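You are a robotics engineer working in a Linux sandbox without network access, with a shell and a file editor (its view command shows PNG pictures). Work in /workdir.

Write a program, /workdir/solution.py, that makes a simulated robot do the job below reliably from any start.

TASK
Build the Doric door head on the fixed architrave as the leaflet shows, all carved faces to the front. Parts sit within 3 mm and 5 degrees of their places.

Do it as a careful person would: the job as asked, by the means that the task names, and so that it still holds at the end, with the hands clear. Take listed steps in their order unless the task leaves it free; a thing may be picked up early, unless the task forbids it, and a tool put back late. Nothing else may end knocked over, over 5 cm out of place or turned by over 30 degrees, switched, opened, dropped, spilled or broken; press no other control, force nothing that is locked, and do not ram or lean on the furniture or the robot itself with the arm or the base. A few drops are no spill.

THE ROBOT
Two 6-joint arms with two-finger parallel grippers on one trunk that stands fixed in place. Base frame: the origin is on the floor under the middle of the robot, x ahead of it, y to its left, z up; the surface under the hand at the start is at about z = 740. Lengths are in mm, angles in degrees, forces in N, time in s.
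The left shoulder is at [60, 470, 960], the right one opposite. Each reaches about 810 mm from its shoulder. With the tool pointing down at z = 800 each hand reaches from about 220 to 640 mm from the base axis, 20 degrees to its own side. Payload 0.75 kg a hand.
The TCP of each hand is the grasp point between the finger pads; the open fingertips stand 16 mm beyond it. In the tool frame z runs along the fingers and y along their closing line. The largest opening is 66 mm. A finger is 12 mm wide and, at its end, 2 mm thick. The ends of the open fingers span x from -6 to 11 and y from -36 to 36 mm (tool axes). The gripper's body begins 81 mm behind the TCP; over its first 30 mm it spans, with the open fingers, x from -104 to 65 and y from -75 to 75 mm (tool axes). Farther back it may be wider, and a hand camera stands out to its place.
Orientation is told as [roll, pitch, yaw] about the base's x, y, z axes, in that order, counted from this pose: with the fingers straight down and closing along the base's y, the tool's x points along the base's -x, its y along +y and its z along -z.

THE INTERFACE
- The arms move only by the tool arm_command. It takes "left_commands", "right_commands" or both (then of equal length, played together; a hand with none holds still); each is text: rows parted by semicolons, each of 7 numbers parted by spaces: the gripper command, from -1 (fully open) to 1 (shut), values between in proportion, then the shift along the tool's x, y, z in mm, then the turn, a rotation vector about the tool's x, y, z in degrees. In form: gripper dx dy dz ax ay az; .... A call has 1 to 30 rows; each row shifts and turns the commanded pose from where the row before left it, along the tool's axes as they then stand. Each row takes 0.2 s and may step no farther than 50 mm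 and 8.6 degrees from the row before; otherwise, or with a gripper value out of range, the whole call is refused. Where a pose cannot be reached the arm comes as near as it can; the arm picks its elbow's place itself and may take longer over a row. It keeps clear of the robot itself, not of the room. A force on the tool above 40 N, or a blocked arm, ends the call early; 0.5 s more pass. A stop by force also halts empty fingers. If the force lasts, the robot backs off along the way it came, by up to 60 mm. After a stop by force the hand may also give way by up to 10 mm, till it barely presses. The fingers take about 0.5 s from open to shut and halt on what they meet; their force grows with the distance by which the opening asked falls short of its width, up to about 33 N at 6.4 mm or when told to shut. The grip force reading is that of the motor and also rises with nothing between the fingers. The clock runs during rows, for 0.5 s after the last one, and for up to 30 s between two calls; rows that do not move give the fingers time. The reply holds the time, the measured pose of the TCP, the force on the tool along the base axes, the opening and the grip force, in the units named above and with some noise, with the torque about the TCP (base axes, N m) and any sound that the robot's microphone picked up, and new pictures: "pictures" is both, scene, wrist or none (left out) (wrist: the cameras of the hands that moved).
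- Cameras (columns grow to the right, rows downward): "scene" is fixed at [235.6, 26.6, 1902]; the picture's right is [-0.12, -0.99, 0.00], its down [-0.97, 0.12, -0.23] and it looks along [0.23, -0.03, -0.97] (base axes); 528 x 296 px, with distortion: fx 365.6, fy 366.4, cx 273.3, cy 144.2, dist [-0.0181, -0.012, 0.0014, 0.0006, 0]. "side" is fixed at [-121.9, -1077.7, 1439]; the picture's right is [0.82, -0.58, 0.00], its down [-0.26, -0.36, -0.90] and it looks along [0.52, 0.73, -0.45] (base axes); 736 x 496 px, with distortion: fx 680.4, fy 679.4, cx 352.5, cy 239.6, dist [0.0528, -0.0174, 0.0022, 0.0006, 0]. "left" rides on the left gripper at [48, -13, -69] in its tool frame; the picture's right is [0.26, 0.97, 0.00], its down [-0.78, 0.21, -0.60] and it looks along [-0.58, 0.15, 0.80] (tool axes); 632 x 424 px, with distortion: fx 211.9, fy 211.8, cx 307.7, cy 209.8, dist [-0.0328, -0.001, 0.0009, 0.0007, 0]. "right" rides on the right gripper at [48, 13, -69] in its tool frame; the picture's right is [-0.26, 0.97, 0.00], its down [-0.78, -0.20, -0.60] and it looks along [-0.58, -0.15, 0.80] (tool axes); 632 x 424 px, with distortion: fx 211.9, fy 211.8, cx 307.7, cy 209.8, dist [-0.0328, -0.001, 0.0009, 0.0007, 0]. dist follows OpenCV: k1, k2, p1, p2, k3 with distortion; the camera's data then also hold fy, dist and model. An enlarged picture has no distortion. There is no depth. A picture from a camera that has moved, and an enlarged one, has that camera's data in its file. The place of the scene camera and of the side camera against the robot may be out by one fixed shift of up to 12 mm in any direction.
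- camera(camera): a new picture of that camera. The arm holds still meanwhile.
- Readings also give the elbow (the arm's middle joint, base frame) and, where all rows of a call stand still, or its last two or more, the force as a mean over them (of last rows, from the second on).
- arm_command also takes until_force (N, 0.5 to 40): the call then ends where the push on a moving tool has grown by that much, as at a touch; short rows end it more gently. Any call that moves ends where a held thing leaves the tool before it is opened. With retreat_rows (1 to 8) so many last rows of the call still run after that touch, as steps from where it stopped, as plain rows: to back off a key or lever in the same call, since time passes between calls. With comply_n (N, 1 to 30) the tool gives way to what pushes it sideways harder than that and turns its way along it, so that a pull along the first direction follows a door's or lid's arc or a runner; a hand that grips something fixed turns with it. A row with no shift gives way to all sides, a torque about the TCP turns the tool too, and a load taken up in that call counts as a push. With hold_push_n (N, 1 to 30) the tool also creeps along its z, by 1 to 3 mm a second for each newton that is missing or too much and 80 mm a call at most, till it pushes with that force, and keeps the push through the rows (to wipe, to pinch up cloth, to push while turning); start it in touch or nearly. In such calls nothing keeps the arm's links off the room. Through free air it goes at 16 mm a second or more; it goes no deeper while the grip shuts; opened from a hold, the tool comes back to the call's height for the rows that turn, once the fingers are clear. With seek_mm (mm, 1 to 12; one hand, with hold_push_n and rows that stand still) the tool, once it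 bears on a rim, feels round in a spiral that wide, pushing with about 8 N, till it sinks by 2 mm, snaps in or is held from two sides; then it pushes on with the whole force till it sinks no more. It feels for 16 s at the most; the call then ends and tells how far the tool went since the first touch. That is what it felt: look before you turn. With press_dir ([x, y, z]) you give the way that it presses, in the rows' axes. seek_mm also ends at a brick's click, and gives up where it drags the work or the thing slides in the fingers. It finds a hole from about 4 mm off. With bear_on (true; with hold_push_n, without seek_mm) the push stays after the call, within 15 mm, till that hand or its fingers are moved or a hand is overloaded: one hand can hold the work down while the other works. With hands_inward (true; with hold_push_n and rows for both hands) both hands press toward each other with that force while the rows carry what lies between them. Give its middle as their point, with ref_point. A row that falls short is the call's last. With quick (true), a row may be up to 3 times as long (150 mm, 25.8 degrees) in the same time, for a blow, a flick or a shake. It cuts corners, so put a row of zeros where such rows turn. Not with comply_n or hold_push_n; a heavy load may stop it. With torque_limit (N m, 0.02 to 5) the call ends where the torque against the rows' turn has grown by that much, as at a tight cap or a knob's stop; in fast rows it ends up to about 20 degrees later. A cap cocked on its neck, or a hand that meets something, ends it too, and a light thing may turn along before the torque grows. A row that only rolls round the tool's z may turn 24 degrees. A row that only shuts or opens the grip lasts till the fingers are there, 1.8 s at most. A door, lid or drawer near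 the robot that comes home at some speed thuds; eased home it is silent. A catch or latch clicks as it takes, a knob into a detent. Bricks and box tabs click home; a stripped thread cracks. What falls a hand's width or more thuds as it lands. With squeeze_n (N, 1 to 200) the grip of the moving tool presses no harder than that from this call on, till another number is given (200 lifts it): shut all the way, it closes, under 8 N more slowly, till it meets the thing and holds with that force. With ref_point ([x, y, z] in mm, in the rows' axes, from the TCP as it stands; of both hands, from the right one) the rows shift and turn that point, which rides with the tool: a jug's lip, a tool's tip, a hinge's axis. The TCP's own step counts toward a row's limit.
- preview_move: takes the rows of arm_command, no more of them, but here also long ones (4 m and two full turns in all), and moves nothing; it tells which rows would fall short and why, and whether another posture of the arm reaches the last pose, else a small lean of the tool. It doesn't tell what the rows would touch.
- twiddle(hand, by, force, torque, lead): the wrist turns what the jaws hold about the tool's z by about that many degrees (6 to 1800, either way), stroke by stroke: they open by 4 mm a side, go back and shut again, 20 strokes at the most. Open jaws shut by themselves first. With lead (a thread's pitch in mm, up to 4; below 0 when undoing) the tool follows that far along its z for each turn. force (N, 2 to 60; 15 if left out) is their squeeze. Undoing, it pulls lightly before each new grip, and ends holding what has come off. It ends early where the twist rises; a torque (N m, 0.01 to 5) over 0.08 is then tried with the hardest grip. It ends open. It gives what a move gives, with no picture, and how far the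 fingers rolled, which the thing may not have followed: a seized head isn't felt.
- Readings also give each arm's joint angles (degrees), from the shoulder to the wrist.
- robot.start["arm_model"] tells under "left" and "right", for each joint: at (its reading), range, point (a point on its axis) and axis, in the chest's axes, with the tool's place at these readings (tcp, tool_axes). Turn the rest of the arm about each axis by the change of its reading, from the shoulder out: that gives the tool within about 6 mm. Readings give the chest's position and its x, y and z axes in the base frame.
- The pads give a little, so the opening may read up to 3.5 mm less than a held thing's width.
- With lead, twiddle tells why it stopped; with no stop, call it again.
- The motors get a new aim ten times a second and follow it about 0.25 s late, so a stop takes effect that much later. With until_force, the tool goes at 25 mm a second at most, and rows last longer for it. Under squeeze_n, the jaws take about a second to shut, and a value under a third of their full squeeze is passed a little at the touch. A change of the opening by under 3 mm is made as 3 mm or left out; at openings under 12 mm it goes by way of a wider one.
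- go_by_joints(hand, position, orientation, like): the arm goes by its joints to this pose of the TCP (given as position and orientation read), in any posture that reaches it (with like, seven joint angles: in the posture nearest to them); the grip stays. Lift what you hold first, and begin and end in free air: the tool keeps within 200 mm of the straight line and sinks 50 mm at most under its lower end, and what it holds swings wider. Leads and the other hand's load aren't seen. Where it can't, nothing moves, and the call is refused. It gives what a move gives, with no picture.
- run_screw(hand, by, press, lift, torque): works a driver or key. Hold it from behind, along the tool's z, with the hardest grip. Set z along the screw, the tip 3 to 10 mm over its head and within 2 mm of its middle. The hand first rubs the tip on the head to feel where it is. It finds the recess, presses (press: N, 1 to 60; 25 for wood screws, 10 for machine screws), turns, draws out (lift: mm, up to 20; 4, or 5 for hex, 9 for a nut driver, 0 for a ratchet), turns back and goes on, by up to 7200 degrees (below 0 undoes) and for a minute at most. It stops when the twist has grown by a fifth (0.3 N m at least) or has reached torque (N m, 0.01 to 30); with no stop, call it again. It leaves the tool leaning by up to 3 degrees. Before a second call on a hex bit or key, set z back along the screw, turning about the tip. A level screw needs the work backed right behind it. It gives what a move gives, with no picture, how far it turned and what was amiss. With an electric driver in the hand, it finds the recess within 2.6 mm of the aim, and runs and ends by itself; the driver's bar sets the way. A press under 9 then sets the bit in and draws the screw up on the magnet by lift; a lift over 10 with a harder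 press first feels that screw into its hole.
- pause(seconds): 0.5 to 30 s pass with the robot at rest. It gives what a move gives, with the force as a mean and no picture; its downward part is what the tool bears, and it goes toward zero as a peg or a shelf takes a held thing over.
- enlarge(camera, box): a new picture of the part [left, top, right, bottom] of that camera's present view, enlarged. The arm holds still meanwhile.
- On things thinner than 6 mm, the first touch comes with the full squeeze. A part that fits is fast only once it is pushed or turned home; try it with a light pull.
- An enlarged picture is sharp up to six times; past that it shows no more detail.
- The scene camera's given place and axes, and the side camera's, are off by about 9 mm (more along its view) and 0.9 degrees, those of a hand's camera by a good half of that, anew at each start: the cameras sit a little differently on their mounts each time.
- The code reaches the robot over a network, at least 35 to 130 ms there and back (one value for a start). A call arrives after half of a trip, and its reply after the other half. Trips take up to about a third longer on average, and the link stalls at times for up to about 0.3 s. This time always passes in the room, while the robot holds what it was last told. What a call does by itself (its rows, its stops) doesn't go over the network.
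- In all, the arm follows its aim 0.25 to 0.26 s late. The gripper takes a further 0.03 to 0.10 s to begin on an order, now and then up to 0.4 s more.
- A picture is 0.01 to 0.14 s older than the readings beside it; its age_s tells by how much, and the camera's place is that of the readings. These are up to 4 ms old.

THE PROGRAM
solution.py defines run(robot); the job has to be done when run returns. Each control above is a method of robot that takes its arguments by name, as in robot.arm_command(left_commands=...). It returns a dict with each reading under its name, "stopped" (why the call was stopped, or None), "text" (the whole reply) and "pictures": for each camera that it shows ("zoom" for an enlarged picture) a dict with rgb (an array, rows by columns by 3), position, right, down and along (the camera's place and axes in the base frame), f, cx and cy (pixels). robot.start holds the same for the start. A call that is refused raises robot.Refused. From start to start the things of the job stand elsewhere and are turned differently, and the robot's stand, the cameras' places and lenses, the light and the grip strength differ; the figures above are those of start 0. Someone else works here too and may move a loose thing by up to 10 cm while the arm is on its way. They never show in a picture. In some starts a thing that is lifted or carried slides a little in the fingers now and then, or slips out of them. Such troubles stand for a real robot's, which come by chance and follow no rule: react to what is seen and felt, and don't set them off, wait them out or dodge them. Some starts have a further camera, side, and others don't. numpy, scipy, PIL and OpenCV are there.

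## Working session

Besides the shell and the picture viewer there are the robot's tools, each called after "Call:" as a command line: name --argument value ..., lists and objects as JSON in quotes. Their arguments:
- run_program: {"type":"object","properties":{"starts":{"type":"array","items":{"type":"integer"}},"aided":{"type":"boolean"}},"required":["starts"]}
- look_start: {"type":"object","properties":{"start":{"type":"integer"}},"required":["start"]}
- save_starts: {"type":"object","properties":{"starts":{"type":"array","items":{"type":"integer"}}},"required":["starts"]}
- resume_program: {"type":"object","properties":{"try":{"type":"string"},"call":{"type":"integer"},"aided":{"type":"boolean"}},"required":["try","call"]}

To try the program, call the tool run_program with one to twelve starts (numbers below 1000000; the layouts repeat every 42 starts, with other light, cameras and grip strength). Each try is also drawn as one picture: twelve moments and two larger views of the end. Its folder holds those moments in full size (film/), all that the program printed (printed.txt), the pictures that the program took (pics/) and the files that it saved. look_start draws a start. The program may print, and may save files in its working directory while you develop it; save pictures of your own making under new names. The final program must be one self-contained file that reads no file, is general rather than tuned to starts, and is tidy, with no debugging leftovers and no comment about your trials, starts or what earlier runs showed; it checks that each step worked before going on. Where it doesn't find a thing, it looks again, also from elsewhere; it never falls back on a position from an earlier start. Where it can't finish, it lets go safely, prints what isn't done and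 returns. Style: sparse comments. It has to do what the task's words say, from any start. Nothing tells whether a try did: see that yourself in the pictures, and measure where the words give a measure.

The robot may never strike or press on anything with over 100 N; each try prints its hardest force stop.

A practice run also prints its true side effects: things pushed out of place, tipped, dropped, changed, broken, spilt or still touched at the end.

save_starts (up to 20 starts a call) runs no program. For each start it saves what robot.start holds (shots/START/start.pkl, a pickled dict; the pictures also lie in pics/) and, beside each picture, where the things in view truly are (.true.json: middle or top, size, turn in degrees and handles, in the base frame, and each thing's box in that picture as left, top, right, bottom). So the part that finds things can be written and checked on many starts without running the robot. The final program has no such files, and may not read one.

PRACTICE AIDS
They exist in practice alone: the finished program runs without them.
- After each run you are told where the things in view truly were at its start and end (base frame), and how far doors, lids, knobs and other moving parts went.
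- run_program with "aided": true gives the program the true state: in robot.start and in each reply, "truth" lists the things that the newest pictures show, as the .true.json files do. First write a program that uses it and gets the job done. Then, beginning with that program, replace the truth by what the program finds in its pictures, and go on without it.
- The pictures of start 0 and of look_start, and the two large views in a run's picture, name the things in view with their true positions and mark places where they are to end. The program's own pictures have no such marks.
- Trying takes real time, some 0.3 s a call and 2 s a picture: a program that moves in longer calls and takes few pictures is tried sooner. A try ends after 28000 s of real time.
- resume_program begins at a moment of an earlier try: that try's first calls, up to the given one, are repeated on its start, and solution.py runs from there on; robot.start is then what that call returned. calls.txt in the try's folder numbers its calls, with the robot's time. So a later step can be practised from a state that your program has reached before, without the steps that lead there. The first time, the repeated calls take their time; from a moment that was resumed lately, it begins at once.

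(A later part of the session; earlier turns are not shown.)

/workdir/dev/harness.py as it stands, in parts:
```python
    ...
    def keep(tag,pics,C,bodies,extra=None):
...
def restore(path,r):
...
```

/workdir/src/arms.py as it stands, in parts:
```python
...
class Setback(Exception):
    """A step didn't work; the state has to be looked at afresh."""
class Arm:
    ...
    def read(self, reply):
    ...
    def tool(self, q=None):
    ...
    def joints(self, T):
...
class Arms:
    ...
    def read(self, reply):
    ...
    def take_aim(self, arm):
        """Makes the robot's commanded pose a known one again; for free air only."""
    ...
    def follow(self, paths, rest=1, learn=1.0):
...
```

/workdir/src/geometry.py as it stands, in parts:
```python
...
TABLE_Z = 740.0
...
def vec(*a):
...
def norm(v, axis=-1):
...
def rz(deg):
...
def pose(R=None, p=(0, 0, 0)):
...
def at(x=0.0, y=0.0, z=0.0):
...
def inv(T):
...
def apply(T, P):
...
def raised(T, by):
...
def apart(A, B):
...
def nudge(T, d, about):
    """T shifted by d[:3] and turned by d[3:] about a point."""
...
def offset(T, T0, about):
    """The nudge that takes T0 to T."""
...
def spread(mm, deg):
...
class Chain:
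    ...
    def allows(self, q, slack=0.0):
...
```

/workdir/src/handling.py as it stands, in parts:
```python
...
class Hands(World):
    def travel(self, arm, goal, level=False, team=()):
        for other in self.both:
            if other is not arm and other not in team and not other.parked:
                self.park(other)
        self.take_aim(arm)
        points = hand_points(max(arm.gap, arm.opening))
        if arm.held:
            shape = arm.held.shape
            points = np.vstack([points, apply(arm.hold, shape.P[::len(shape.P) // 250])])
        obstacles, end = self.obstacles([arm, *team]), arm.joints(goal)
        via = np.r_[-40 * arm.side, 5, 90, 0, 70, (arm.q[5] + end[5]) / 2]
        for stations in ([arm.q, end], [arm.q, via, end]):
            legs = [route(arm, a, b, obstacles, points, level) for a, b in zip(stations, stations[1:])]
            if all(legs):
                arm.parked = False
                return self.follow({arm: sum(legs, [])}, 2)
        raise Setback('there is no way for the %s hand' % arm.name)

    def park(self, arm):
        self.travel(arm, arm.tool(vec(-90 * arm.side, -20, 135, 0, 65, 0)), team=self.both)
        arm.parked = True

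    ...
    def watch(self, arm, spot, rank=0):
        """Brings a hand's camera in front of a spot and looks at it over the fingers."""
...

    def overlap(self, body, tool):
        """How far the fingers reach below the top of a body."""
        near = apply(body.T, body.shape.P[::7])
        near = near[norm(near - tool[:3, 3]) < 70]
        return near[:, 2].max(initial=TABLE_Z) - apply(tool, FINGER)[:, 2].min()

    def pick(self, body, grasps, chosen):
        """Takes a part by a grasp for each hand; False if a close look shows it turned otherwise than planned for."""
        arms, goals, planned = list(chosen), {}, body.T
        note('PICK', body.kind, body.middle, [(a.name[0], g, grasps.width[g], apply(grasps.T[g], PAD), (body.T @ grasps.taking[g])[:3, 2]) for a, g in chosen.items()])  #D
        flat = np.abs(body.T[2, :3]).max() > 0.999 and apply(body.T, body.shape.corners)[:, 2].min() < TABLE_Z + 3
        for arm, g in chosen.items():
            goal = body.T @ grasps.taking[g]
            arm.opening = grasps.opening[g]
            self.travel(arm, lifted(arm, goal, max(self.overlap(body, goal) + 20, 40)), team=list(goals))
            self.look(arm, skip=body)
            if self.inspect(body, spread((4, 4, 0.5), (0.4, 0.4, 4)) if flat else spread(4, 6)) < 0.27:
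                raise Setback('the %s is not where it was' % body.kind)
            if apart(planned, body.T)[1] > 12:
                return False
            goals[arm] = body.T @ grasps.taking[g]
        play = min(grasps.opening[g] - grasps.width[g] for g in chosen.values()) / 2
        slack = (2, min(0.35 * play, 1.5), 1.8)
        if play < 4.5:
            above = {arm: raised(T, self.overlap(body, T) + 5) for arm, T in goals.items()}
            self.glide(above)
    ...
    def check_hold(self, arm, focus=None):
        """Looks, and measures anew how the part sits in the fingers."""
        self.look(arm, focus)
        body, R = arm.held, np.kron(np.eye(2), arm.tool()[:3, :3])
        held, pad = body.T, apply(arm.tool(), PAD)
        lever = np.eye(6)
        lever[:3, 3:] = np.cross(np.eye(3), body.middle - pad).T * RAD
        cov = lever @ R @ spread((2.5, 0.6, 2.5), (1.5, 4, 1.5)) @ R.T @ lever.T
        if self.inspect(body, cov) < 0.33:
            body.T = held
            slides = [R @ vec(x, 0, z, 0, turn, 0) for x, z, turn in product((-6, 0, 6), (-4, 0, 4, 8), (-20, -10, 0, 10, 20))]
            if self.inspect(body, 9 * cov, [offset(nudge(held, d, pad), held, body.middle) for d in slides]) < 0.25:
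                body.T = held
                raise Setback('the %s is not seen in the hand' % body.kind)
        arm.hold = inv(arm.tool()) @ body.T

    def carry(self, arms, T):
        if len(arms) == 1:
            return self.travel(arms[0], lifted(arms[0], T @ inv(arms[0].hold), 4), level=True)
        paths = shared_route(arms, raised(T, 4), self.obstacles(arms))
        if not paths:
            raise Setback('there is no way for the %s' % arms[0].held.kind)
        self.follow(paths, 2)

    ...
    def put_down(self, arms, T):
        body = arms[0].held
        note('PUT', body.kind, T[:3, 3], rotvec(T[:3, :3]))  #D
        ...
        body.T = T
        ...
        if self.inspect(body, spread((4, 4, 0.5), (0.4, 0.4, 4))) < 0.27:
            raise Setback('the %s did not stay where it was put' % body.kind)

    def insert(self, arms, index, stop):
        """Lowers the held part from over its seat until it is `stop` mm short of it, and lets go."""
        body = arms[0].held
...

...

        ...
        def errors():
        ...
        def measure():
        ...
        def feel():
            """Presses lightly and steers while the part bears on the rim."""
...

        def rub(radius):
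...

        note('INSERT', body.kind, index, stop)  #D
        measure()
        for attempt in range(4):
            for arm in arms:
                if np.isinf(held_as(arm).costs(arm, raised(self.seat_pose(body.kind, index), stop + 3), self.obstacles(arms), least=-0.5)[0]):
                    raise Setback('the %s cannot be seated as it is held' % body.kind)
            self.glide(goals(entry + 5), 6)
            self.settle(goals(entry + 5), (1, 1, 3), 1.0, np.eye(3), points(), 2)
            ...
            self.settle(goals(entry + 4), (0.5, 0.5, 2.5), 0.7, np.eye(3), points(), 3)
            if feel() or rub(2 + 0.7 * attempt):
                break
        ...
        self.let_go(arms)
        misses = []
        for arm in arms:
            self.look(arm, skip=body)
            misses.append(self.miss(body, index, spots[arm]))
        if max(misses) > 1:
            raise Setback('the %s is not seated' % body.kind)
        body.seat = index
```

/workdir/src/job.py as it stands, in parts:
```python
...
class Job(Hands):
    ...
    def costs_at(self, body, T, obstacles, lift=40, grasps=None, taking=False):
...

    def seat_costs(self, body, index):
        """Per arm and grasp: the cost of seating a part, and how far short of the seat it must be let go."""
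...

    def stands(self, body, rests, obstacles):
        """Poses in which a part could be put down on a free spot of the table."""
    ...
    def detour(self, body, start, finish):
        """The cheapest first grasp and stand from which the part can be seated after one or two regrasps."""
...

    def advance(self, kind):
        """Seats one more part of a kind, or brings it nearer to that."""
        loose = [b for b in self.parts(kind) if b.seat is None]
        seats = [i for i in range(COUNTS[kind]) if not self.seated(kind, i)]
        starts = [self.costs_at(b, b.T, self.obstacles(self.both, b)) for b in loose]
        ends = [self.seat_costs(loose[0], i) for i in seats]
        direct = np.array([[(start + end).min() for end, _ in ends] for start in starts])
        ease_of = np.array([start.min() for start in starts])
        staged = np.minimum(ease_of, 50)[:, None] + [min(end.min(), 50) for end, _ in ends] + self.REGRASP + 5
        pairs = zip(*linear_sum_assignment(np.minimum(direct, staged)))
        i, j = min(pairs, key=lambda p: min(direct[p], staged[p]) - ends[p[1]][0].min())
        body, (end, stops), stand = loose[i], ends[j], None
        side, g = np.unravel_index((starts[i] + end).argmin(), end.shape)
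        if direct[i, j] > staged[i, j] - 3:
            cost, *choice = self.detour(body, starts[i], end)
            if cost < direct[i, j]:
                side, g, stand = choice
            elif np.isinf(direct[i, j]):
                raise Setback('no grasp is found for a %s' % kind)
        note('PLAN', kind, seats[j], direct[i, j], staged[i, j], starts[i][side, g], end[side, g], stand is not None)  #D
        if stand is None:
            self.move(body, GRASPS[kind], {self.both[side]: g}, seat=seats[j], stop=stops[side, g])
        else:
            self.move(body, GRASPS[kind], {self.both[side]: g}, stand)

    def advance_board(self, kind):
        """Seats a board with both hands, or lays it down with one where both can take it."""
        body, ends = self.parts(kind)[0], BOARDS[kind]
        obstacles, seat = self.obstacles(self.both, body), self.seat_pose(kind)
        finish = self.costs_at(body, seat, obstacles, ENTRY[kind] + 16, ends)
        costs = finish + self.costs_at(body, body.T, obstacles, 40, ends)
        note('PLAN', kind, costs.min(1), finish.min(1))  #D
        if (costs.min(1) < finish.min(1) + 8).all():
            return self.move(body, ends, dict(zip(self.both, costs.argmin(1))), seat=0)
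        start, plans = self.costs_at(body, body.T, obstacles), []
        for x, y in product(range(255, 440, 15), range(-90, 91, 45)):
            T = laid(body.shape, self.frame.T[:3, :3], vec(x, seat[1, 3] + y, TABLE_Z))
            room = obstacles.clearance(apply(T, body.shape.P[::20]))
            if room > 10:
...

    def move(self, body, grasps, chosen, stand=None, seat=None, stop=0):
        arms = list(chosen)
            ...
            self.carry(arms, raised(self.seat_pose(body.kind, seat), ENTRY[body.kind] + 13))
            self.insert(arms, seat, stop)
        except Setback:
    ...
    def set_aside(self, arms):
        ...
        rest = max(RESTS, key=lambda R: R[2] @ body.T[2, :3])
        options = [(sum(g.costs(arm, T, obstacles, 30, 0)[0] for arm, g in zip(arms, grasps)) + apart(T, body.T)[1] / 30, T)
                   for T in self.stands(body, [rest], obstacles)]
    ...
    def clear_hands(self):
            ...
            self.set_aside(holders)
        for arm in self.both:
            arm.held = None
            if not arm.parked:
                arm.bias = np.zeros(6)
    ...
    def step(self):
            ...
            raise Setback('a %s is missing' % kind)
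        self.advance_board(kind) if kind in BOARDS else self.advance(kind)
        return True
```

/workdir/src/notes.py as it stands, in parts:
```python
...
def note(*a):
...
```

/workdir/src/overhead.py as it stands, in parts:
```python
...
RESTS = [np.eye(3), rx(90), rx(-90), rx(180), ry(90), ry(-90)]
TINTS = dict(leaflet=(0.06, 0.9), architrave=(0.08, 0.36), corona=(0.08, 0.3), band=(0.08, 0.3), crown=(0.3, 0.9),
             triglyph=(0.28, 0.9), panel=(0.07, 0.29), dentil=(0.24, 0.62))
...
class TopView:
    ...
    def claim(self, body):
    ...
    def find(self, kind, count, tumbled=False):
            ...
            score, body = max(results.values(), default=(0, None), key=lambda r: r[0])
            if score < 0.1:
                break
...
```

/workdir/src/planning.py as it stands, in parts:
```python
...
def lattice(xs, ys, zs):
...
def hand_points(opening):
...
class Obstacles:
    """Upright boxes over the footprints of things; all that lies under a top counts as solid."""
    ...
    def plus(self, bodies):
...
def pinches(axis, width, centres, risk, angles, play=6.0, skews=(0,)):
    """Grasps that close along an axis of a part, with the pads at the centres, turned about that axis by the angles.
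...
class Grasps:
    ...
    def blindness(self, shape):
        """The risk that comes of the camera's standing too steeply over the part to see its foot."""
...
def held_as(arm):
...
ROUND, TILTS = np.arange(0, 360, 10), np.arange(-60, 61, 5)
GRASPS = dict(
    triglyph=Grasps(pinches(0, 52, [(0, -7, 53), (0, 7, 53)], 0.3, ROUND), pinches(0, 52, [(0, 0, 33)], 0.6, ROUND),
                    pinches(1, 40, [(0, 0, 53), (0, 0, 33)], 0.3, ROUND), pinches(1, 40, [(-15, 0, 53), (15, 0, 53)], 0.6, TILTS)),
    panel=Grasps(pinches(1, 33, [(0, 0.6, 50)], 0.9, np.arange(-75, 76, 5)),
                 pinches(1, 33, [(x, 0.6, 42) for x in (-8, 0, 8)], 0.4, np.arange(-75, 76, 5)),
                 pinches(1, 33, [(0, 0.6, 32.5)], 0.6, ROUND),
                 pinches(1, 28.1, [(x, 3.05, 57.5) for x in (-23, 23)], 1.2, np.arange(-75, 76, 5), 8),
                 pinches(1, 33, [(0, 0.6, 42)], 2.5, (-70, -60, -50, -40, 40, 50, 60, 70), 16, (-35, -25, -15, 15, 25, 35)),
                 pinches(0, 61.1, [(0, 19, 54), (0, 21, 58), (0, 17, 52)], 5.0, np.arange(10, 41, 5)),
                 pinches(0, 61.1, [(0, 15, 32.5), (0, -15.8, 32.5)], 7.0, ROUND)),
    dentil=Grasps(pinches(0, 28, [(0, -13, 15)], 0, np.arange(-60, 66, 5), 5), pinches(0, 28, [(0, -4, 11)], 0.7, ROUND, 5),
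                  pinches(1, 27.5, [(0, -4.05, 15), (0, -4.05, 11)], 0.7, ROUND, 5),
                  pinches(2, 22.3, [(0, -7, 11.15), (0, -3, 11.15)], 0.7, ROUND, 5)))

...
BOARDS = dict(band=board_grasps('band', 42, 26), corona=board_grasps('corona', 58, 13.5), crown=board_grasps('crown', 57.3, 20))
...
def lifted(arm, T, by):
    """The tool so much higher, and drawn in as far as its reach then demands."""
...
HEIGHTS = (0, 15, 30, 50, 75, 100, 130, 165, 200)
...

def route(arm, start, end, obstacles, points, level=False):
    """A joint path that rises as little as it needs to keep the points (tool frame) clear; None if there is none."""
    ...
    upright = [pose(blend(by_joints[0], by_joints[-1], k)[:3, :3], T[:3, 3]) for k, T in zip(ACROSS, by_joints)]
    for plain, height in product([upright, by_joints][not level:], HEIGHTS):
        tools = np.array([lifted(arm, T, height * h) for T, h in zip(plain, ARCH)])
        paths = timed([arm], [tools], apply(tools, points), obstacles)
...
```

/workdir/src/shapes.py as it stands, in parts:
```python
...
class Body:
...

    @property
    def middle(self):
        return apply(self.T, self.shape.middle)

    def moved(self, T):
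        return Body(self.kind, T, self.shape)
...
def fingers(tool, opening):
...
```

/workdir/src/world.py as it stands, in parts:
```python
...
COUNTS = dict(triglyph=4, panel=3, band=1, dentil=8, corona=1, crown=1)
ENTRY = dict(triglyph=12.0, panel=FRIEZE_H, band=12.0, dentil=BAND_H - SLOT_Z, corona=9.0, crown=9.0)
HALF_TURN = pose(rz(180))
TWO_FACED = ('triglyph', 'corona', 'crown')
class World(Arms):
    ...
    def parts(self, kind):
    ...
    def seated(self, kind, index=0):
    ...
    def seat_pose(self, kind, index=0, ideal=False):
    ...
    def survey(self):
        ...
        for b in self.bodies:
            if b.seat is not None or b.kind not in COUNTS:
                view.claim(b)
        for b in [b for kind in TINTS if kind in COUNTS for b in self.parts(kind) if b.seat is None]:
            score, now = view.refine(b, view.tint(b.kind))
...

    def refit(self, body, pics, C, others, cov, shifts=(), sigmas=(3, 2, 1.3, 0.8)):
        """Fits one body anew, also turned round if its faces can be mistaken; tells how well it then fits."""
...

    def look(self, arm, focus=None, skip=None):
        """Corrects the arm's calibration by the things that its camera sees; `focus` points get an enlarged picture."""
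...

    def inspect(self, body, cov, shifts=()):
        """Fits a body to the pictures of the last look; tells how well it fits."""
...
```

View /workdir/v/a.png

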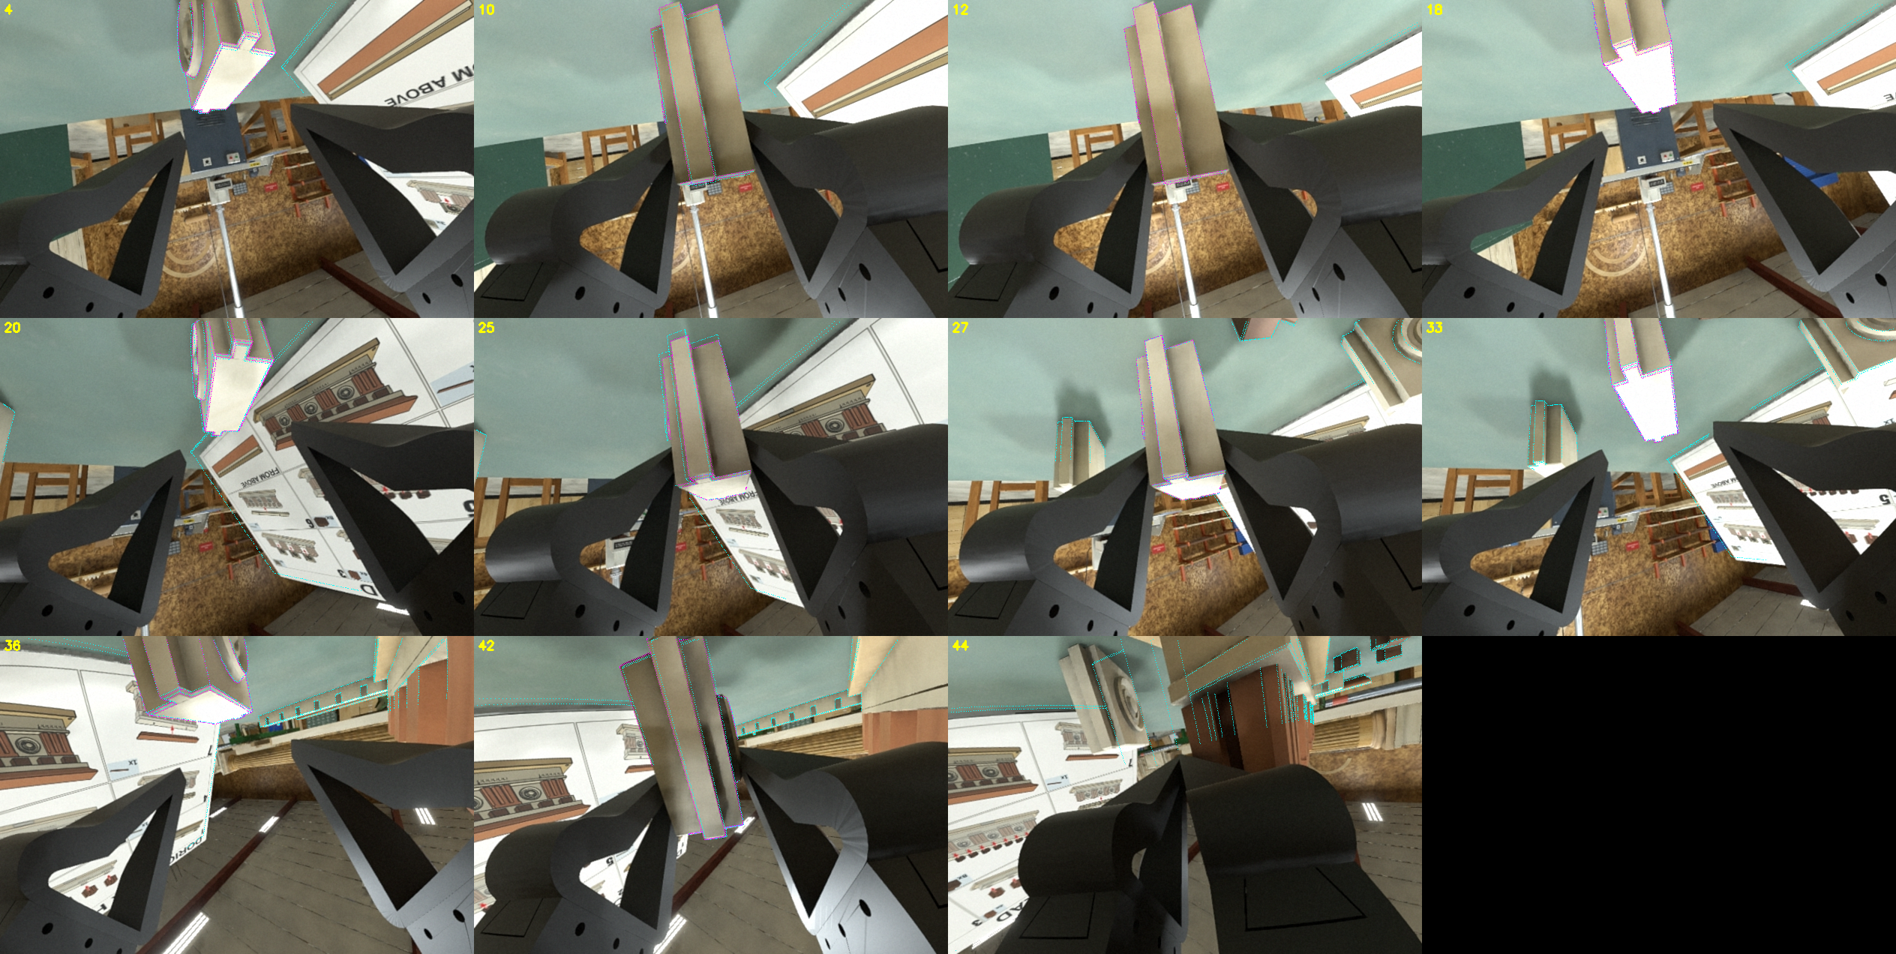

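```bash
cd /workdir; python - <<'E'
def sub(path,*pairs):
    s=open(path).read()
    for a,b in pairs:
        assert s.count(a)==1,(path,a,s.count(a));s=s.replace(a,b)
    open(path,'w').write(s)
open('dev/sub.py','w').write('''def sub(path,*pairs):
    path='/workdir/src/'+path;s=open(path).read()
    for a,b in pairs:
        assert s.count(a)==1,(path,a,s.count(a));s=s.replace(a,b)
    open(path,'w').write(s)
def between(path,a,b,new):
    path='/workdir/src/'+path;s=open(path).read();i=s.index(a);j=s.index(b,i) if b else len(s)
    open(path,'w').write(s[:i]+new+s[j:])
''')
import sys;sys.path.insert(0,'dev');from sub import *
sub('planning.py',
("""                 pinches(1, 33, [(0, 0.6, 42)], 2.5, (-70, -60, -50, -40, 40, 50, 60, 70), 16, (-35, -25, -15, 15, 25, 35)),
                 pinches(0, 61.1, [(0, 19, 54), (0, 21, 58), (0, 17, 52)], 5.0, np.arange(10, 41, 5)),
                 pinches(0, 61.1, [(0, 15, 32.5), (0, -15.8, 32.5)], 7.0, ROUND)),""",
"""                 pinches(1, 33, [(0, 0.6, 42)], 1.0, (-60, -50, -40, -30, 30, 40, 50, 60), 16, (-45, -35, -25, -15, 15, 25, 35, 45)),
                 pinches(0, 61.1, [(0, 15, 32.5), (0, 17.5, 32.5), (0, -14, 32.5), (0, -15.8, 32.5)], 5.0, ROUND)),"""),
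("""                  pinches(2, 22.3, [(0, -7, 11.15), (0, -3, 11.15)], 0.7, ROUND, 5)))""",
"""                  pinches(2, 22.3, [(0, -7, 11.15), (0, -3, 11.15)], 0.7, ROUND, 5),
                  pinches(0, 28, [(0, -9, 14)], 2.5, TILTS[::2], 10, (-30, -15, 15, 30)),
                  pinches(1, 27.5, [(0, -4.05, 14)], 3.0, TILTS[::2], 10, (-30, -15, 15, 30))))"""))

between('world.py',"    def refit(","    def look(",'''    def refit(self, body, pics, C, others, cov, guesses=(), sigmas=(3, 2, 1.3, 0.8)):
        """Fits one body anew, also turned round if its faces can be mistaken."""
        def fitted(T):
            guess = body.moved(T)
            return Fit(pics, C, None, [guess], {guess: (T, cov)}, others, sigmas)

        fit = max(map(fitted, [body.T, *guesses]), key=lambda f: f.support)
        if body.kind in TWO_FACED and body.facing < 30 and fit.score > 0.15:
            other = fitted(fit.bodies[0].T @ HALF_TURN)
            body.facing += fit.support - other.support
            note('   facing', body.kind, fit.support, other.support, body.facing)  #D
            if body.facing < 0:
                fit, body.facing = other, -body.facing
        note('  refit', body.kind, fit.score, int(sum(fit.count.values())), offset(fit.bodies[0].T, body.T, body.middle))  #D
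        if fit.score > 0.2:
            body.T = fit.bodies[0].T
        return fit

''')
between('world.py',"    def inspect(",None,'''    def inspect(self, body, cov, guesses=()):
        """Fits a body to the pictures of the last look; tells how well it fits."""
        others = [b for b in self.bodies if b is not body] + [f for a in self.both for f in fingers(a.tool(), a.gap)]
        pics, C = self.sight
        fit = self.refit(body, pics[:1], C, others, cov, guesses)
        if len(pics) > 1 and fit.score > 0.2:
            fit = self.refit(body, pics, C, others, cov, (), (2, 1.4, 1.0, 0.8))
        keep('inspect', pics, C, [body], others)  #D
        return fit.score

    def miss(self, body, index, spot=(0, 0, 0)):
        """How far, against what is allowed, the last look shows a spot of a part from its seat; infinite if it isn't seen."""
        seat, last = self.seat_pose(body.kind, index), body.T
        guesses = [raised(seat, h) for h in np.arange(3, ENTRY[body.kind] + 3, 4)] + [last, raised(last, -4)]
        body.T = seat
        score = self.inspect(body, spread(2, 2), guesses)
        e = offset(body.T, seat, apply(seat, vec(*spot)))
        note('  MISS', body.kind, index, score, e)  #D
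        if score < 0.25:
            body.T = last
            return np.inf
        return max(norm(e[:3]) / 2.2, norm(e[3:]) / 4)
''')
sub('world.py',("HALF_TURN = pose(rz(180))","STOPS = dict(panel=(0, 10, 20, 28, 36, 44), dentil=(0, 6))\nHALF_TURN = pose(rz(180))"),
("""            if b.seat is not None or b.kind not in COUNTS:
                view.claim(b)
        for b in [b for kind in TINTS if kind in COUNTS for b in self.parts(kind) if b.seat is None]:""",
"""            if b.perched or b.kind not in COUNTS:
                view.claim(b)
        for b in [b for kind in TINTS if kind in COUNTS for b in self.parts(kind) if not b.perched]:"""))
sub('shapes.py',("""    def moved(self, T):""",'''    @property
    def perched(self):
        return apply(self.T, self.shape.corners)[:, 2].min() > TABLE_Z + 10

    def moved(self, T):'''))
sub('overhead.py',("if score < 0.1:","if score < 0.17:"))

sub('handling.py',
("""        flat = np.abs(body.T[2, :3]).max() > 0.999 and apply(body.T, body.shape.corners)[:, 2].min() < TABLE_Z + 3
""","""        flat = np.abs(body.T[2, :3]).max() > 0.999 and not body.perched
"""),
("""                raise Setback('the %s is not where it was' % body.kind)""","""                self.lose(body, 'the %s is not where it was')"""),
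("""            if self.inspect(body, 9 * cov, [offset(nudge(held, d, pad), held, body.middle) for d in slides]) < 0.25:""",
"""            if self.inspect(body, 4 * cov, [nudge(held, d, pad) for d in slides]) < 0.25:"""),
("""            return self.travel(arms[0], lifted(arms[0], T @ inv(arms[0].hold), 4), level=True)""",
"""            self.draw_in(arms[0])
            return self.travel(arms[0], lifted(arms[0], T @ inv(arms[0].hold), 4))"""),
("""    def carry(self, arms, T):""",'''    def draw_in(self, arm):
        """Brings a small part low over the table to the near side of the work."""
        far = arm.held.middle[0] - self.frame.middle[0] + 70
        if far > 30 and arm.held.kind not in BOARDS and arm.held.middle[2] < TABLE_Z + 100:
            for aside in (0, 50, 100):
                end = arm.joints(at(-far, aside * arm.side) @ arm.tool())
                path = arm.chain.allows(end) and route(arm, arm.q, end, self.obstacles([arm]), self.load_points(arm), HEIGHTS[:3])
                if path:
                    return self.follow({arm: path})

    def carry(self, arms, T):'''),
("""            raise Setback('the %s did not stay where it was put' % body.kind)""","""            self.lose(body, 'the %s did not stay where it was put')"""),
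("    def insert(self, arms, index, stop):\n        \"\"\"Lowers the held part from over its seat until it is `stop` mm short of it, and lets go.\"\"\"",
 "    def insert(self, arms, index):\n        \"\"\"Lowers the held part into its seat as far as the fingers have room, and lets go.\"\"\""),
("""        note('INSERT', body.kind, index, stop)  #D
        measure()
        for attempt in range(4):
            for arm in arms:
                if np.isinf(held_as(arm).costs(arm, raised(self.seat_pose(body.kind, index), stop + 3), self.obstacles(arms), least=-0.5)[0]):
                    raise Setback('the %s cannot be seated as it is held' % body.kind)
""","""        def is_in():
            measure()
            note('   in', [e + (0, 0, entry, 0, 0, 0) for e in errors().values()])  #D
            return all(norm(e[:2]) < 2.2 and -e[2] < entry - 1.2 and norm(e[3:]) < 4.5 for e in errors().values())

        def lowest():
            seat, obstacles = self.seat_pose(body.kind, index), self.obstacles(arms)
            for stop, least in product(STOPS.get(body.kind, (0,)), (1.1 if body.kind == 'panel' else -0.5,)):
                if all(np.isfinite(held_as(arm).costs(arm, body.moved(raised(seat, stop + 3 * (stop == 0))), obstacles, least=least)[0]) for arm in arms):
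                    return stop
            raise Setback('the %s cannot be seated as it is held' % body.kind)

        measure()
        for attempt in range(4):
            stop = lowest()
            note('INSERT', body.kind, index, stop)  #D
"""),
("            if feel() or rub(2 + 0.7 * attempt):","            if (feel() or rub(2 + 0.7 * attempt)) and is_in():"),
("""        misses = []
        for arm in arms:
            self.look(arm, skip=body)
            misses.append(self.miss(body, index, spots[arm]))
        if max(misses) > 1:
""","""        misses = []
        for arm in arms:
            self.look(arm, skip=body)
            misses.append(self.miss(body, index, spots[arm]))
        if max(misses) > 1:
            misses = []
            for arm in arms:
                spot = apply(self.seat_pose(body.kind, index), spots[arm] + body.shape.middle)
                self.watch(arm, spot)
                self.look(arm, spot + lattice((0,), (-60, 60), (-50, 70)), body)
                misses.append(self.miss(body, index, spots[arm]))
        if np.isinf(min(misses)):
            self.lose(body, 'the %s is not seen in its seat')
        if max(misses) > 1:
"""))
between('handling.py',"    def travel(","    def park(",'''    def load_points(self, arm):
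        points = hand_points(max(arm.gap, arm.opening))
        if not arm.held:
            return points
        return np.vstack([points, apply(arm.hold, arm.held.shape.P[::len(arm.held.shape.P) // 250])])

    def travel(self, arm, goal, team=()):
        for other in self.both:
            if other is not arm and other not in team and not other.parked:
                self.park(other)
        self.take_aim(arm)
        obstacles, points, end = self.obstacles([arm, *team]), self.load_points(arm), arm.joints(goal)
        via = np.r_[-40 * arm.side, 5, 90, 0, 70, (arm.q[5] + end[5]) / 2]
        for stations in ([arm.q, end], [arm.q, via, end]):
            legs = [route(arm, a, b, obstacles, points) for a, b in zip(stations, stations[1:])]
            if all(legs):
                arm.parked = False
                return self.follow({arm: sum(legs, [])}, 2)
        raise Setback('there is no way for the %s hand' % arm.name)

''')
sub('handling.py',("    def overlap(self, body, tool):",'''    def lose(self, body, why):
        self.bodies.remove(body)
        raise Setback(why % body.kind)

    def overlap(self, body, tool):'''))
sub('planning.py',("def route(arm, start, end, obstacles, points, level=False):","def route(arm, start, end, obstacles, points, heights=HEIGHTS):"),
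("    for plain, height in product([upright, by_joints][not level:], HEIGHTS):\n","""    ways = [by_joints] if not arm.held else [upright] if arm.held.kind in BOARDS else [upright, by_joints]
    for height, plain in product(heights, ways):
"""))

between('job.py',"    def seat_costs(","    def stands(",'''    def start_costs(self, body):
        return self.costs_at(body, body.T, self.obstacles(self.both, body), taking=True)

    def seat_costs(self, body, index):
        seat, obstacles = self.seat_pose(body.kind, index), self.obstacles(self.both, body)
        costs = [self.costs_at(body, raised(seat, stop), obstacles, ENTRY[body.kind] + 12 - stop) + stop / (25 if stop > 6 else 3)
                 for stop in STOPS.get(body.kind, (0,))]
        return np.min(costs, 0) + GRASPS[body.kind].blindness(body.shape)

''')
between('job.py',"    def advance(","    def advance_board(",'''    def advance(self, kind):
        """Seats one more part of a kind, or brings it nearer to that."""
        loose = [b for b in self.parts(kind) if b.seat is None]
        loose = [b for b in loose if b.perched] or loose
        seats = [i for i in range(COUNTS[kind]) if not self.seated(kind, i)]
        starts, ends = [self.start_costs(b) for b in loose], [self.seat_costs(loose[0], i) for i in seats]
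        direct = np.array([[(start + end).min() for end in ends] for start in starts])
        staged = np.add.outer(*([min(c.min(), 50) for c in costs] for costs in (starts, ends))) + self.REGRASP + 5
        best = np.minimum(direct, staged)
        i, j = min(zip(*linear_sum_assignment(best)), key=lambda p: best[p] - ends[p[1]].min())
        body, stand = loose[i], None
        side, g = np.unravel_index((starts[i] + ends[j]).argmin(), ends[j].shape)
        if direct[i, j] > staged[i, j] - 3:
            cost, *choice = self.detour(body, starts[i], ends[j])
            if cost < direct[i, j]:
                side, g, stand = choice
            elif np.isinf(direct[i, j]):
                raise Setback('no grasp is found for a %s' % kind)
        note('PLAN', kind, seats[j], direct[i, j], staged[i, j], starts[i][side, g], ends[j][side, g], stand is not None)  #D
        self.move(body, GRASPS[kind], {self.both[side]: g}, stand, seats[j])

    def make_room(self):
        """Moves a dentil off that would be hard to take beside the growing work; False if there is none."""
        built = [Body(k, self.seat_pose(k, i, True)) for k in ('band', 'dentil') for i in range(COUNTS[k])]
        later = Obstacles([self.frame] + built)
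        for body in self.parts('dentil'):
            if body.seat is None and self.costs_at(body, body.T, later, taking=True).min() > 5:
                obstacles, start = self.obstacles(self.both, body).plus(built), self.start_costs(body)
                plans = [(start + self.costs_at(body, T, obstacles) + sum(apart(T, body.T)) / 50, T)
                         for T in self.stands(body, [max(RESTS, key=lambda R: R[2] @ body.T[2, :3])], obstacles) if T[0, 3] > 330]
                costs, stand = min(plans, key=lambda p: p[0].min(), default=(start + np.inf, None))
                if np.isfinite(costs.min()):
                    side, g = np.unravel_index(costs.argmin(), costs.shape)
                    self.move(body, GRASPS['dentil'], {self.both[side]: g}, stand)
                    return True
        return False

''')
sub('job.py',("stand=None, seat=None, stop=0):","stand=None, seat=None):"),("self.insert(arms, seat, stop)","self.insert(arms, seat)"),
("g.costs(arm, T, obstacles, 30, 0)[0]","g.costs(arm, body.moved(T), obstacles, 30, 0)[0]"),
("        self.advance_board(kind) if kind in BOARDS else self.advance(kind)\n","""        if kind in BOARDS:
            self.advance_board(kind)
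        elif kind == 'dentil' or not self.make_room():
            self.advance(kind)
"""),
("""        for arm in self.both:
            arm.held = None
            if not arm.parked:""","""        elif holders:
            self.bodies.remove(holders[0].held)
        for arm in self.both:
            arm.held = None
            if not arm.parked:"""))
E
cat > /tmp/e.py <<'E'
import sys;sys.path.insert(0,'/workdir/dev')
from harness import *
for st in ('018_start0/state625','018_start0/state50','018_start1/state47','018_start10/state50'):
    J=restore('/workdir/runs/%s.pkl'%st,None)
    built = [Body(k, J.seat_pose(k, i, True)) for k in ('band', 'dentil') for i in range(COUNTS[k])];later = Obstacles([J.frame] + built)
    print(st,[(b.middle[:2].astype(int).tolist(),round(J.costs_at(b,b.T,later,taking=True).min(),1)) for b in J.parts('dentil') if b.seat is None])
    print([(b.middle[:2].astype(int).tolist(),round(J.start_costs(b).min(),1)) for b in J.parts('panel') if b.seat is None])
print({k:len(g.T) for k,g in GRASPS.items()})
E
python /tmp/e.py
```

```text
018_start0/state625 [([482, 187], np.float64(4.5))]
[]
018_start0/state50 [([482, 187], np.float64(4.5)), ([499, 134], np.float64(1.1)), ([369, -208], np.float64(1.0)), ([442, -161], np.float64(1.1)), ([395, 104], np.float64(1.0)), ([409, -101], np.float64(1.0)), ([410, 43], np.float64(1.0)), ([509, 39], np.float64(1.2))]
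[([692, -221], np.float64(3.2)), ([637, -318], np.float64(1.3)), ([680, -430], np.float64(2.7))]
018_start1/state47 [([572, -277], np.float64(1.9)), ([497, 93], np.float64(1.1)), ([468, -171], np.float64(1.0)), ([445, 124], np.float64(1.1)), ([468, 9], np.float64(1.2)), ([378, 77], np.float64(1.0)), ([372, 5], np.float64(1.0)), ([386, -97], np.float64(1.0))]
[([670, -227], np.float64(2.9)), ([634, -456], np.float64(1.4)), ([680, -334], np.float64(4.8))]
018_start10/state50 [([444, 58], np.float64(1.1)), ([441, 196], np.float64(1.1)), ([503, 90], np.float64(1.2)), ([380, -60], np.float64(1.0)), ([507, -1], np.float64(1.4)), ([492, -185], np.float64(1.1)), ([504, -110], np.float64(1.2)), ([428, -157], np.float64(1.1))]
[([631, -317], np.float64(2.5)), ([603, -448], np.float64(1.2)), ([715, -353], np.float64(5.9))]
{'triglyph': 460, 'panel': 860, 'dentil': 620, 'band': 350, 'corona': 350, 'crown': 350}
```

Call:
run_program --starts '[0,2,3,4,5,6]'

```text
start 0: the program ran to its end; ended at 1079 s after 869 calls; force stops 0; side effects: none; picture: runs/020_start0/film.png
truly, at the start (base frame, mm): grooved triglyph middle [380.0, -336.0, 779.0], turned -71.0 degrees; grooved triglyph middle [420.0, -445.0, 779.0], turned -90.0 degrees; grooved triglyph middle [492.0, -330.0, 779.0], turned -100.0 degrees; grooved triglyph middle [573.0, -412.0, 779.0], turned -114.0 degrees; rosette panel middle [695.0, -222.0, 773.0], turned -124.0 degrees; rosette panel middle [640.0, -319.0, 773.0], turned -115.0 degrees; rosette panel middle [682.0, -431.0, 773.0], turned -105.0 degrees; slotted dentil band middle [557.0, 266.0, 762.0], turned -1.0 degrees; dovetailed dentil middle [486.0, 187.0, 751.0], turned -120.0 degrees; dovetailed dentil middle [398.0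, 104.0, 751.0], turned -102.0 degrees; dovetailed dentil middle [502.0, 134.0, 751.0], turned -88.0 degrees; dovetailed dentil middle [513.0, 39.0, 751.0], turned -90.0 degrees; dovetailed dentil middle [414.0, 43.0, 751.0], turned -108.0 degrees; dovetailed dentil middle [412.0, -102.0, 751.0], turned -102.0 degrees; dovetailed dentil middle [446.0, -163.0, 751.0], turned -74.0 degrees; dovetailed dentil middle [372.0, -209.0, 751.0], turned -67.0 degrees
truly, at the end (base frame, mm): grooved triglyph middle [570.0, 37.0, 837.0], turned -90.0 degrees; grooved triglyph middle [570.0, 151.0, 837.0], turned -90.0 degrees; grooved triglyph middle [570.0, -191.0, 837.0], turned -90.0 degrees; grooved triglyph middle [570.0, -77.0, 837.0], turned -90.0 degrees; rosette panel middle [571.0, -20.0, 831.0], turned -90.0 degrees; rosette panel middle [570.0, -134.0, 831.0], turned -90.0 degrees; rosette panel middle [571.0, 94.0, 831.0], turned -90.0 degrees; slotted dentil band middle [570.0, -21.0, 886.0], turned -90.0 degrees; dovetailed dentil middle [544.0, 104.0, 888.0], turned -90.0 degrees; dovetailed dentil middle [544.0, 154.0, 888.0], turned -90.0 degrees; dovetailed dentil middle [544.0, 54.0, 888.0], turned -90.0 degrees; dovetailed dentil middle [544.0, 4.0, 888.0], turned -90.0 degrees; dovetailed dentil middle [180.0, 126.0, 754.0], turned 64.0 degrees; dovetailed dentil middle [544.0, -96.0, 888.0], turned -90.0 degrees; dovetailed dentil middle [544.0, -146.0, 888.0], turned -90.0 degrees; dovetailed dentil middle [544.0, -196.0, 888.0], turned -90.0 degrees

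start 2: the program ran to its end; ended at 1172 s after 883 calls; force stops 0; side effects: head corona is still touched; picture: runs/020_start2/film.png
truly, at the start (base frame, mm): grooved triglyph middle [333.0, -329.0, 779.0], turned -104.0 degrees; grooved triglyph middle [352.0, -435.0, 779.0], turned -135.0 degrees; grooved triglyph middle [480.0, -410.0, 779.0], turned -90.0 degrees; grooved triglyph middle [560.0, -448.0, 779.0], turned -118.0 degrees; rosette panel middle [651.0, -304.0, 773.0], turned -74.0 degrees; rosette panel middle [641.0, -504.0, 773.0], turned -101.0 degrees; rosette panel middle [705.0, -433.0, 773.0], turned -102.0 degrees; slotted dentil band middle [633.0, 167.0, 762.0], turned -1.0 degrees; dovetailed dentil middle [360.0, 70.0, 751.0], turned -84.0 degrees; dovetailed dentil middle [379.0, -29.0, 751.0], turned -103.0 degrees; dovetailed dentil middle [390.0, -87.0, 751.0], turned -72.0 degrees; dovetailed dentil middle [478.0, -97.0, 751.0], turned -84.0 degrees; dovetailed dentil middle [505.0, -144.0, 751.0], turned -79.0 degrees; dovetailed dentil middle [487.0, -217.0, 751.0], turned -97.0 degrees; dovetailed dentil middle [383.0, -238.0, 751.0], turned -76.0 degrees; dovetailed dentil middle [567.0, -373.0, 751.0], turned -61.0 degrees
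truly, at the end (base frame, mm): grooved triglyph middle [570.0, 51.0, 837.0], turned -90.0 degrees; grooved triglyph middle [570.0, -177.0, 837.0], turned -90.0 degrees; grooved triglyph middle [570.0, -291.0, 837.0], turned -90.0 degrees; grooved triglyph middle [570.0, -63.0, 837.0], turned -90.0 degrees; rosette panel middle [570.0, -6.0, 831.0], turned -90.0 degrees; rosette panel middle [570.0, -120.0, 831.0], turned -90.0 degrees; rosette panel middle [570.0, -234.0, 831.0], turned -90.0 degrees; slotted dentil band middle [569.0, -120.0, 886.0], turned -90.0 degrees; dovetailed dentil middle [543.0, 55.0, 888.0], turned -90.0 degrees; dovetailed dentil middle [543.0, 5.0, 888.0], turned -90.0 degrees; dovetailed dentil middle [543.0, -145.0, 888.0], turned -90.0 degrees; dovetailed dentil middle [543.0, -95.0, 888.0], turned -90.0 degrees; dovetailed dentil middle [543.0, -44.0, 888.0], turned -90.0 degrees; dovetailed dentil middle [543.0, -245.0, 888.0], turned -90.0 degrees; dovetailed dentil middle [543.0, -195.0, 888.0], turned -90.0 degrees; dovetailed dentil middle [543.0, -295.0, 888.0], turned -90.0 degrees

start 3: the program ran to its end; ended at 1212 s after 898 calls; force stops 2, the hardest at 40 N; side effects: head corona is still touched; picture: runs/020_start3/film.png
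truly, at the start (base frame, mm): grooved triglyph middle [448.0, -325.0, 779.0], turned -95.0 degrees; grooved triglyph middle [333.0, -416.0, 779.0], turned -134.0 degrees; grooved triglyph middle [512.0, -306.0, 779.0], turned -96.0 degrees; grooved triglyph middle [446.0, -451.0, 779.0], turned -72.0 degrees; rosette panel middle [628.0, -286.0, 773.0], turned -94.0 degrees; rosette panel middle [634.0, -461.0, 773.0], turned -57.0 degrees; rosette panel middle [699.0, -338.0, 773.0], turned -102.0 degrees; slotted dentil band middle [715.0, 215.0, 762.0], turned -14.0 degrees; dovetailed dentil middle [508.0, 103.0, 751.0], turned -77.0 degrees; dovetailed dentil middle [388.0, 3.0, 751.0], turned -94.0 degrees; dovetailed dentil middle [460.0, 106.0, 751.0], turned -101.0 degrees; dovetailed dentil middle [457.0, 26.0, 751.0], turned -117.0 degrees; dovetailed dentil middle [470.0, -44.0, 751.0], turned -101.0 degrees; dovetailed dentil middle [413.0, -104.0, 751.0], turned -81.0 degrees; dovetailed dentil middle [344.0, -91.0, 751.0], turned -116.0 degrees; dovetailed dentil middle [570.0, -268.0, 751.0], turned -120.0 degrees
truly, at the end (base frame, mm): grooved triglyph middle [570.0, -191.0, 837.0], turned -90.0 degrees; grooved triglyph middle [570.0, -77.0, 837.0], turned -90.0 degrees; grooved triglyph middle [570.0, 37.0, 837.0], turned -90.0 degrees; grooved triglyph middle [570.0, 151.0, 837.0], turned -90.0 degrees; rosette panel middle [571.0, -20.0, 831.0], turned -90.0 degrees; rosette panel middle [571.0, 94.0, 831.0], turned -90.0 degrees; rosette panel middle [571.0, -134.0, 831.0], turned -90.0 degrees; slotted dentil band middle [569.0, -20.0, 886.0], turned -90.0 degrees; dovetailed dentil middle [543.0, 155.0, 888.0], turned -90.0 degrees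; dovetailed dentil middle [543.0, -195.0, 888.0], turned -90.0 degrees; dovetailed dentil middle [543.0, 55.0, 888.0], turned -90.0 degrees; dovetailed dentil middle [543.0, 105.0, 888.0], turned -90.0 degrees; dovetailed dentil middle [543.0, -45.0, 888.0], turned -90.0 degrees; dovetailed dentil middle [543.0, -95.0, 888.0], turned -90.0 degrees; dovetailed dentil middle [543.0, -145.0, 888.0], turned -90.0 degrees; dovetailed dentil middle [543.0, 5.0, 888.0], turned -90.0 degrees

start 4: the program ran to its end; ended at 1274 s after 1006 calls; force stops 2, the hardest at 40 N; side effects: head corona is still touched; picture: runs/020_start4/film.png
truly, at the start (base frame, mm): grooved triglyph middle [331.0, -215.0, 779.0], turned -69.0 degrees; grooved triglyph middle [477.0, -386.0, 779.0], turned -98.0 degrees; grooved triglyph middle [525.0, -282.0, 779.0], turned -82.0 degrees; grooved triglyph middle [560.0, -400.0, 779.0], turned -89.0 degrees; rosette panel middle [649.0, -235.0, 773.0], turned -65.0 degrees; rosette panel middle [624.0, -432.0, 773.0], turned -91.0 degrees; rosette panel middle [702.0, -368.0, 773.0], turned -85.0 degrees; slotted dentil band middle [721.0, 257.0, 762.0], turned -6.0 degrees; dovetailed dentil middle [508.0, 109.0, 751.0], turned -67.0 degrees; dovetailed dentil middle [363.0, 58.0, 751.0], turned -115.0 degrees; dovetailed dentil middle [456.0, 56.0, 751.0], turned -88.0 degrees; dovetailed dentil middle [508.0, 24.0, 751.0], turned -99.0 degrees; dovetailed dentil middle [448.0, -6.0, 751.0], turned -114.0 degrees; dovetailed dentil middle [471.0, -115.0, 751.0], turned -111.0 degrees; dovetailed dentil middle [404.0, -151.0, 751.0], turned -103.0 degrees; dovetailed dentil middle [444.0, -206.0, 751.0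], turned -93.0 degrees
truly, at the end (base frame, mm): grooved triglyph middle [570.0, 151.0, 837.0], turned -90.0 degrees; grooved triglyph middle [570.0, -77.0, 837.0], turned -90.0 degrees; grooved triglyph middle [570.0, -191.0, 837.0], turned -90.0 degrees; grooved triglyph middle [570.0, 37.0, 837.0], turned -90.0 degrees; rosette panel middle [570.0, -20.0, 831.0], turned -90.0 degrees; rosette panel middle [570.0, -134.0, 831.0], turned -90.0 degrees; rosette panel middle [571.0, 94.0, 831.0], turned -90.0 degrees; slotted dentil band middle [569.0, -20.0, 886.0], turned -90.0 degrees; dovetailed dentil middle [544.0, 5.0, 888.0], turned -90.0 degrees; dovetailed dentil middle [544.0, 155.0, 888.0], turned -90.0 degrees; dovetailed dentil middle [544.0, 105.0, 888.0], turned -90.0 degrees; dovetailed dentil middle [543.0, -95.0, 888.0], turned -90.0 degrees; dovetailed dentil middle [544.0, 55.0, 888.0], turned -90.0 degrees; dovetailed dentil middle [544.0, -45.0, 888.0], turned -90.0 degrees; dovetailed dentil middle [543.0, -145.0, 888.0], turned -90.0 degrees; dovetailed dentil middle [543.0, -195.0, 888.0], turned -90.0 degrees

start 5: the program ran to its end; ended at 1228 s after 872 calls; force stops 0; side effects: head dentil3 is still touched; picture: runs/020_start5/film.png
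truly, at the start (base frame, mm): grooved triglyph middle [395.0, -310.0, 779.0], turned -62.0 degrees; grooved triglyph middle [388.0, -447.0, 779.0], turned -122.0 degrees; grooved triglyph middle [565.0, -285.0, 779.0], turned -86.0 degrees; grooved triglyph middle [497.0, -465.0, 779.0], turned -87.0 degrees; rosette panel middle [697.0, -255.0, 773.0], turned -73.0 degrees; rosette panel middle [611.0, -461.0, 773.0], turned -105.0 degrees; rosette panel middle [630.0, -317.0, 773.0], turned -97.0 degrees; slotted dentil band middle [630.0, 257.0, 762.0], turned 3.0 degrees; dovetailed dentil middle [364.0, 154.0, 751.0], turned -101.0 degrees; dovetailed dentil middle [427.0, 140.0, 751.0], turned -80.0 degrees; dovetailed dentil middle [385.0, -36.0, 751.0], turned -74.0 degrees; dovetailed dentil middle [512.0, 108.0, 751.0], turned -109.0 degrees; dovetailed dentil middle [466.0, 12.0, 751.0], turned -117.0 degrees; dovetailed dentil middle [449.0, -77.0, 751.0], turned -71.0 degrees; dovetailed dentil middle [507.0, -241.0, 751.0], turned -96.0 degrees; dovetailed dentil middle [380.0, -101.0, 751.0], turned -104.0 degrees
truly, at the end (base frame, mm): grooved triglyph middle [570.0, 151.0, 837.0], turned -90.0 degrees; grooved triglyph middle [570.0, -77.0, 837.0], turned -90.0 degrees; grooved triglyph middle [570.0, -191.0, 837.0], turned -90.0 degrees; grooved triglyph middle [570.0, 37.0, 837.0], turned -90.0 degrees; rosette panel middle [571.0, 94.0, 831.0], turned -90.0 degrees; rosette panel middle [571.0, -20.0, 831.0], turned -90.0 degrees; rosette panel middle [570.0, -134.0, 831.0], turned -90.0 degrees; slotted dentil band middle [569.0, -20.0, 886.0], turned -90.0 degrees; dovetailed dentil middle [543.0, 105.0, 888.0], turned -90.0 degrees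; dovetailed dentil middle [543.0, 155.0, 888.0], turned -90.0 degrees; dovetailed dentil middle [543.0, -195.0, 888.0], turned -90.0 degrees; dovetailed dentil middle [555.0, 108.0, 985.0], turned -89.0 degrees; dovetailed dentil middle [543.0, 55.0, 898.0], turned -90.0 degrees; dovetailed dentil middle [543.0, -45.0, 888.0], turned -90.0 degrees; dovetailed dentil middle [543.0, -95.0, 888.0], turned -90.0 degrees; dovetailed dentil middle [543.0, -145.0, 888.0], turned -90.0 degrees

start 6: the program ran to its end; ended at 1113 s after 753 calls; force stops 2, the hardest at 40 N; side effects: none; picture: runs/020_start6/film.png
truly, at the start (base frame, mm): grooved triglyph middle [460.0, -316.0, 779.0], turned -93.0 degrees; grooved triglyph middle [339.0, -333.0, 779.0], turned -96.0 degrees; grooved triglyph middle [550.0, -315.0, 779.0], turned -77.0 degrees; grooved triglyph middle [569.0, -457.0, 779.0], turned -78.0 degrees; rosette panel middle [611.0, -297.0, 773.0], turned -95.0 degrees; rosette panel middle [637.0, -438.0, 773.0], turned -98.0 degrees; rosette panel middle [707.0, -412.0, 773.0], turned -104.0 degrees; slotted dentil band middle [719.0, 236.0, 762.0], turned 0.0 degrees; dovetailed dentil middle [402.0, 138.0, 751.0], turned -89.0 degrees; dovetailed dentil middle [508.0, 55.0, 751.0], turned -103.0 degrees; dovetailed dentil middle [450.0, 126.0, 751.0], turned -74.0 degrees; dovetailed dentil middle [406.0, -59.0, 751.0], turned -81.0 degrees; dovetailed dentil middle [496.0, -30.0, 751.0], turned -115.0 degrees; dovetailed dentil middle [439.0, -118.0, 751.0], turned -71.0 degrees; dovetailed dentil middle [379.0, -138.0, 751.0], turned -108.0 degrees; dovetailed dentil middle [496.0, -153.0, 751.0], turned -112.0 degrees
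truly, at the end (base frame, mm): grooved triglyph middle [570.0, -191.0, 837.0], turned -90.0 degrees; grooved triglyph middle [570.0, -77.0, 837.0], turned -90.0 degrees; grooved triglyph middle [570.0, 37.0, 837.0], turned -90.0 degrees; grooved triglyph middle [570.0, 151.0, 837.0], turned -90.0 degrees; rosette panel middle [571.0, -135.0, 831.0], turned -90.0 degrees; rosette panel middle [571.0, -20.0, 831.0], turned -90.0 degrees; rosette panel middle [571.0, 94.0, 831.0], turned -90.0 degrees; slotted dentil band middle [570.0, -19.0, 886.0], turned -90.0 degrees; dovetailed dentil middle [544.0, 156.0, 888.0], turned -90.0 degrees; dovetailed dentil middle [508.0, 55.0, 751.0], turned -103.0 degrees; dovetailed dentil middle [544.0, 106.0, 888.0], turned -90.0 degrees; dovetailed dentil middle [544.0, -144.0, 888.0], turned -90.0 degrees; dovetailed dentil middle [544.0, 56.0, 888.0], turned -90.0 degrees; dovetailed dentil middle [544.0, -194.0, 888.0], turned -90.0 degrees; dovetailed dentil middle [544.0, -94.0, 888.0], turned -90.0 degrees; dovetailed dentil middle [541.0, -44.0, 901.0], turned -90.0 degrees
```

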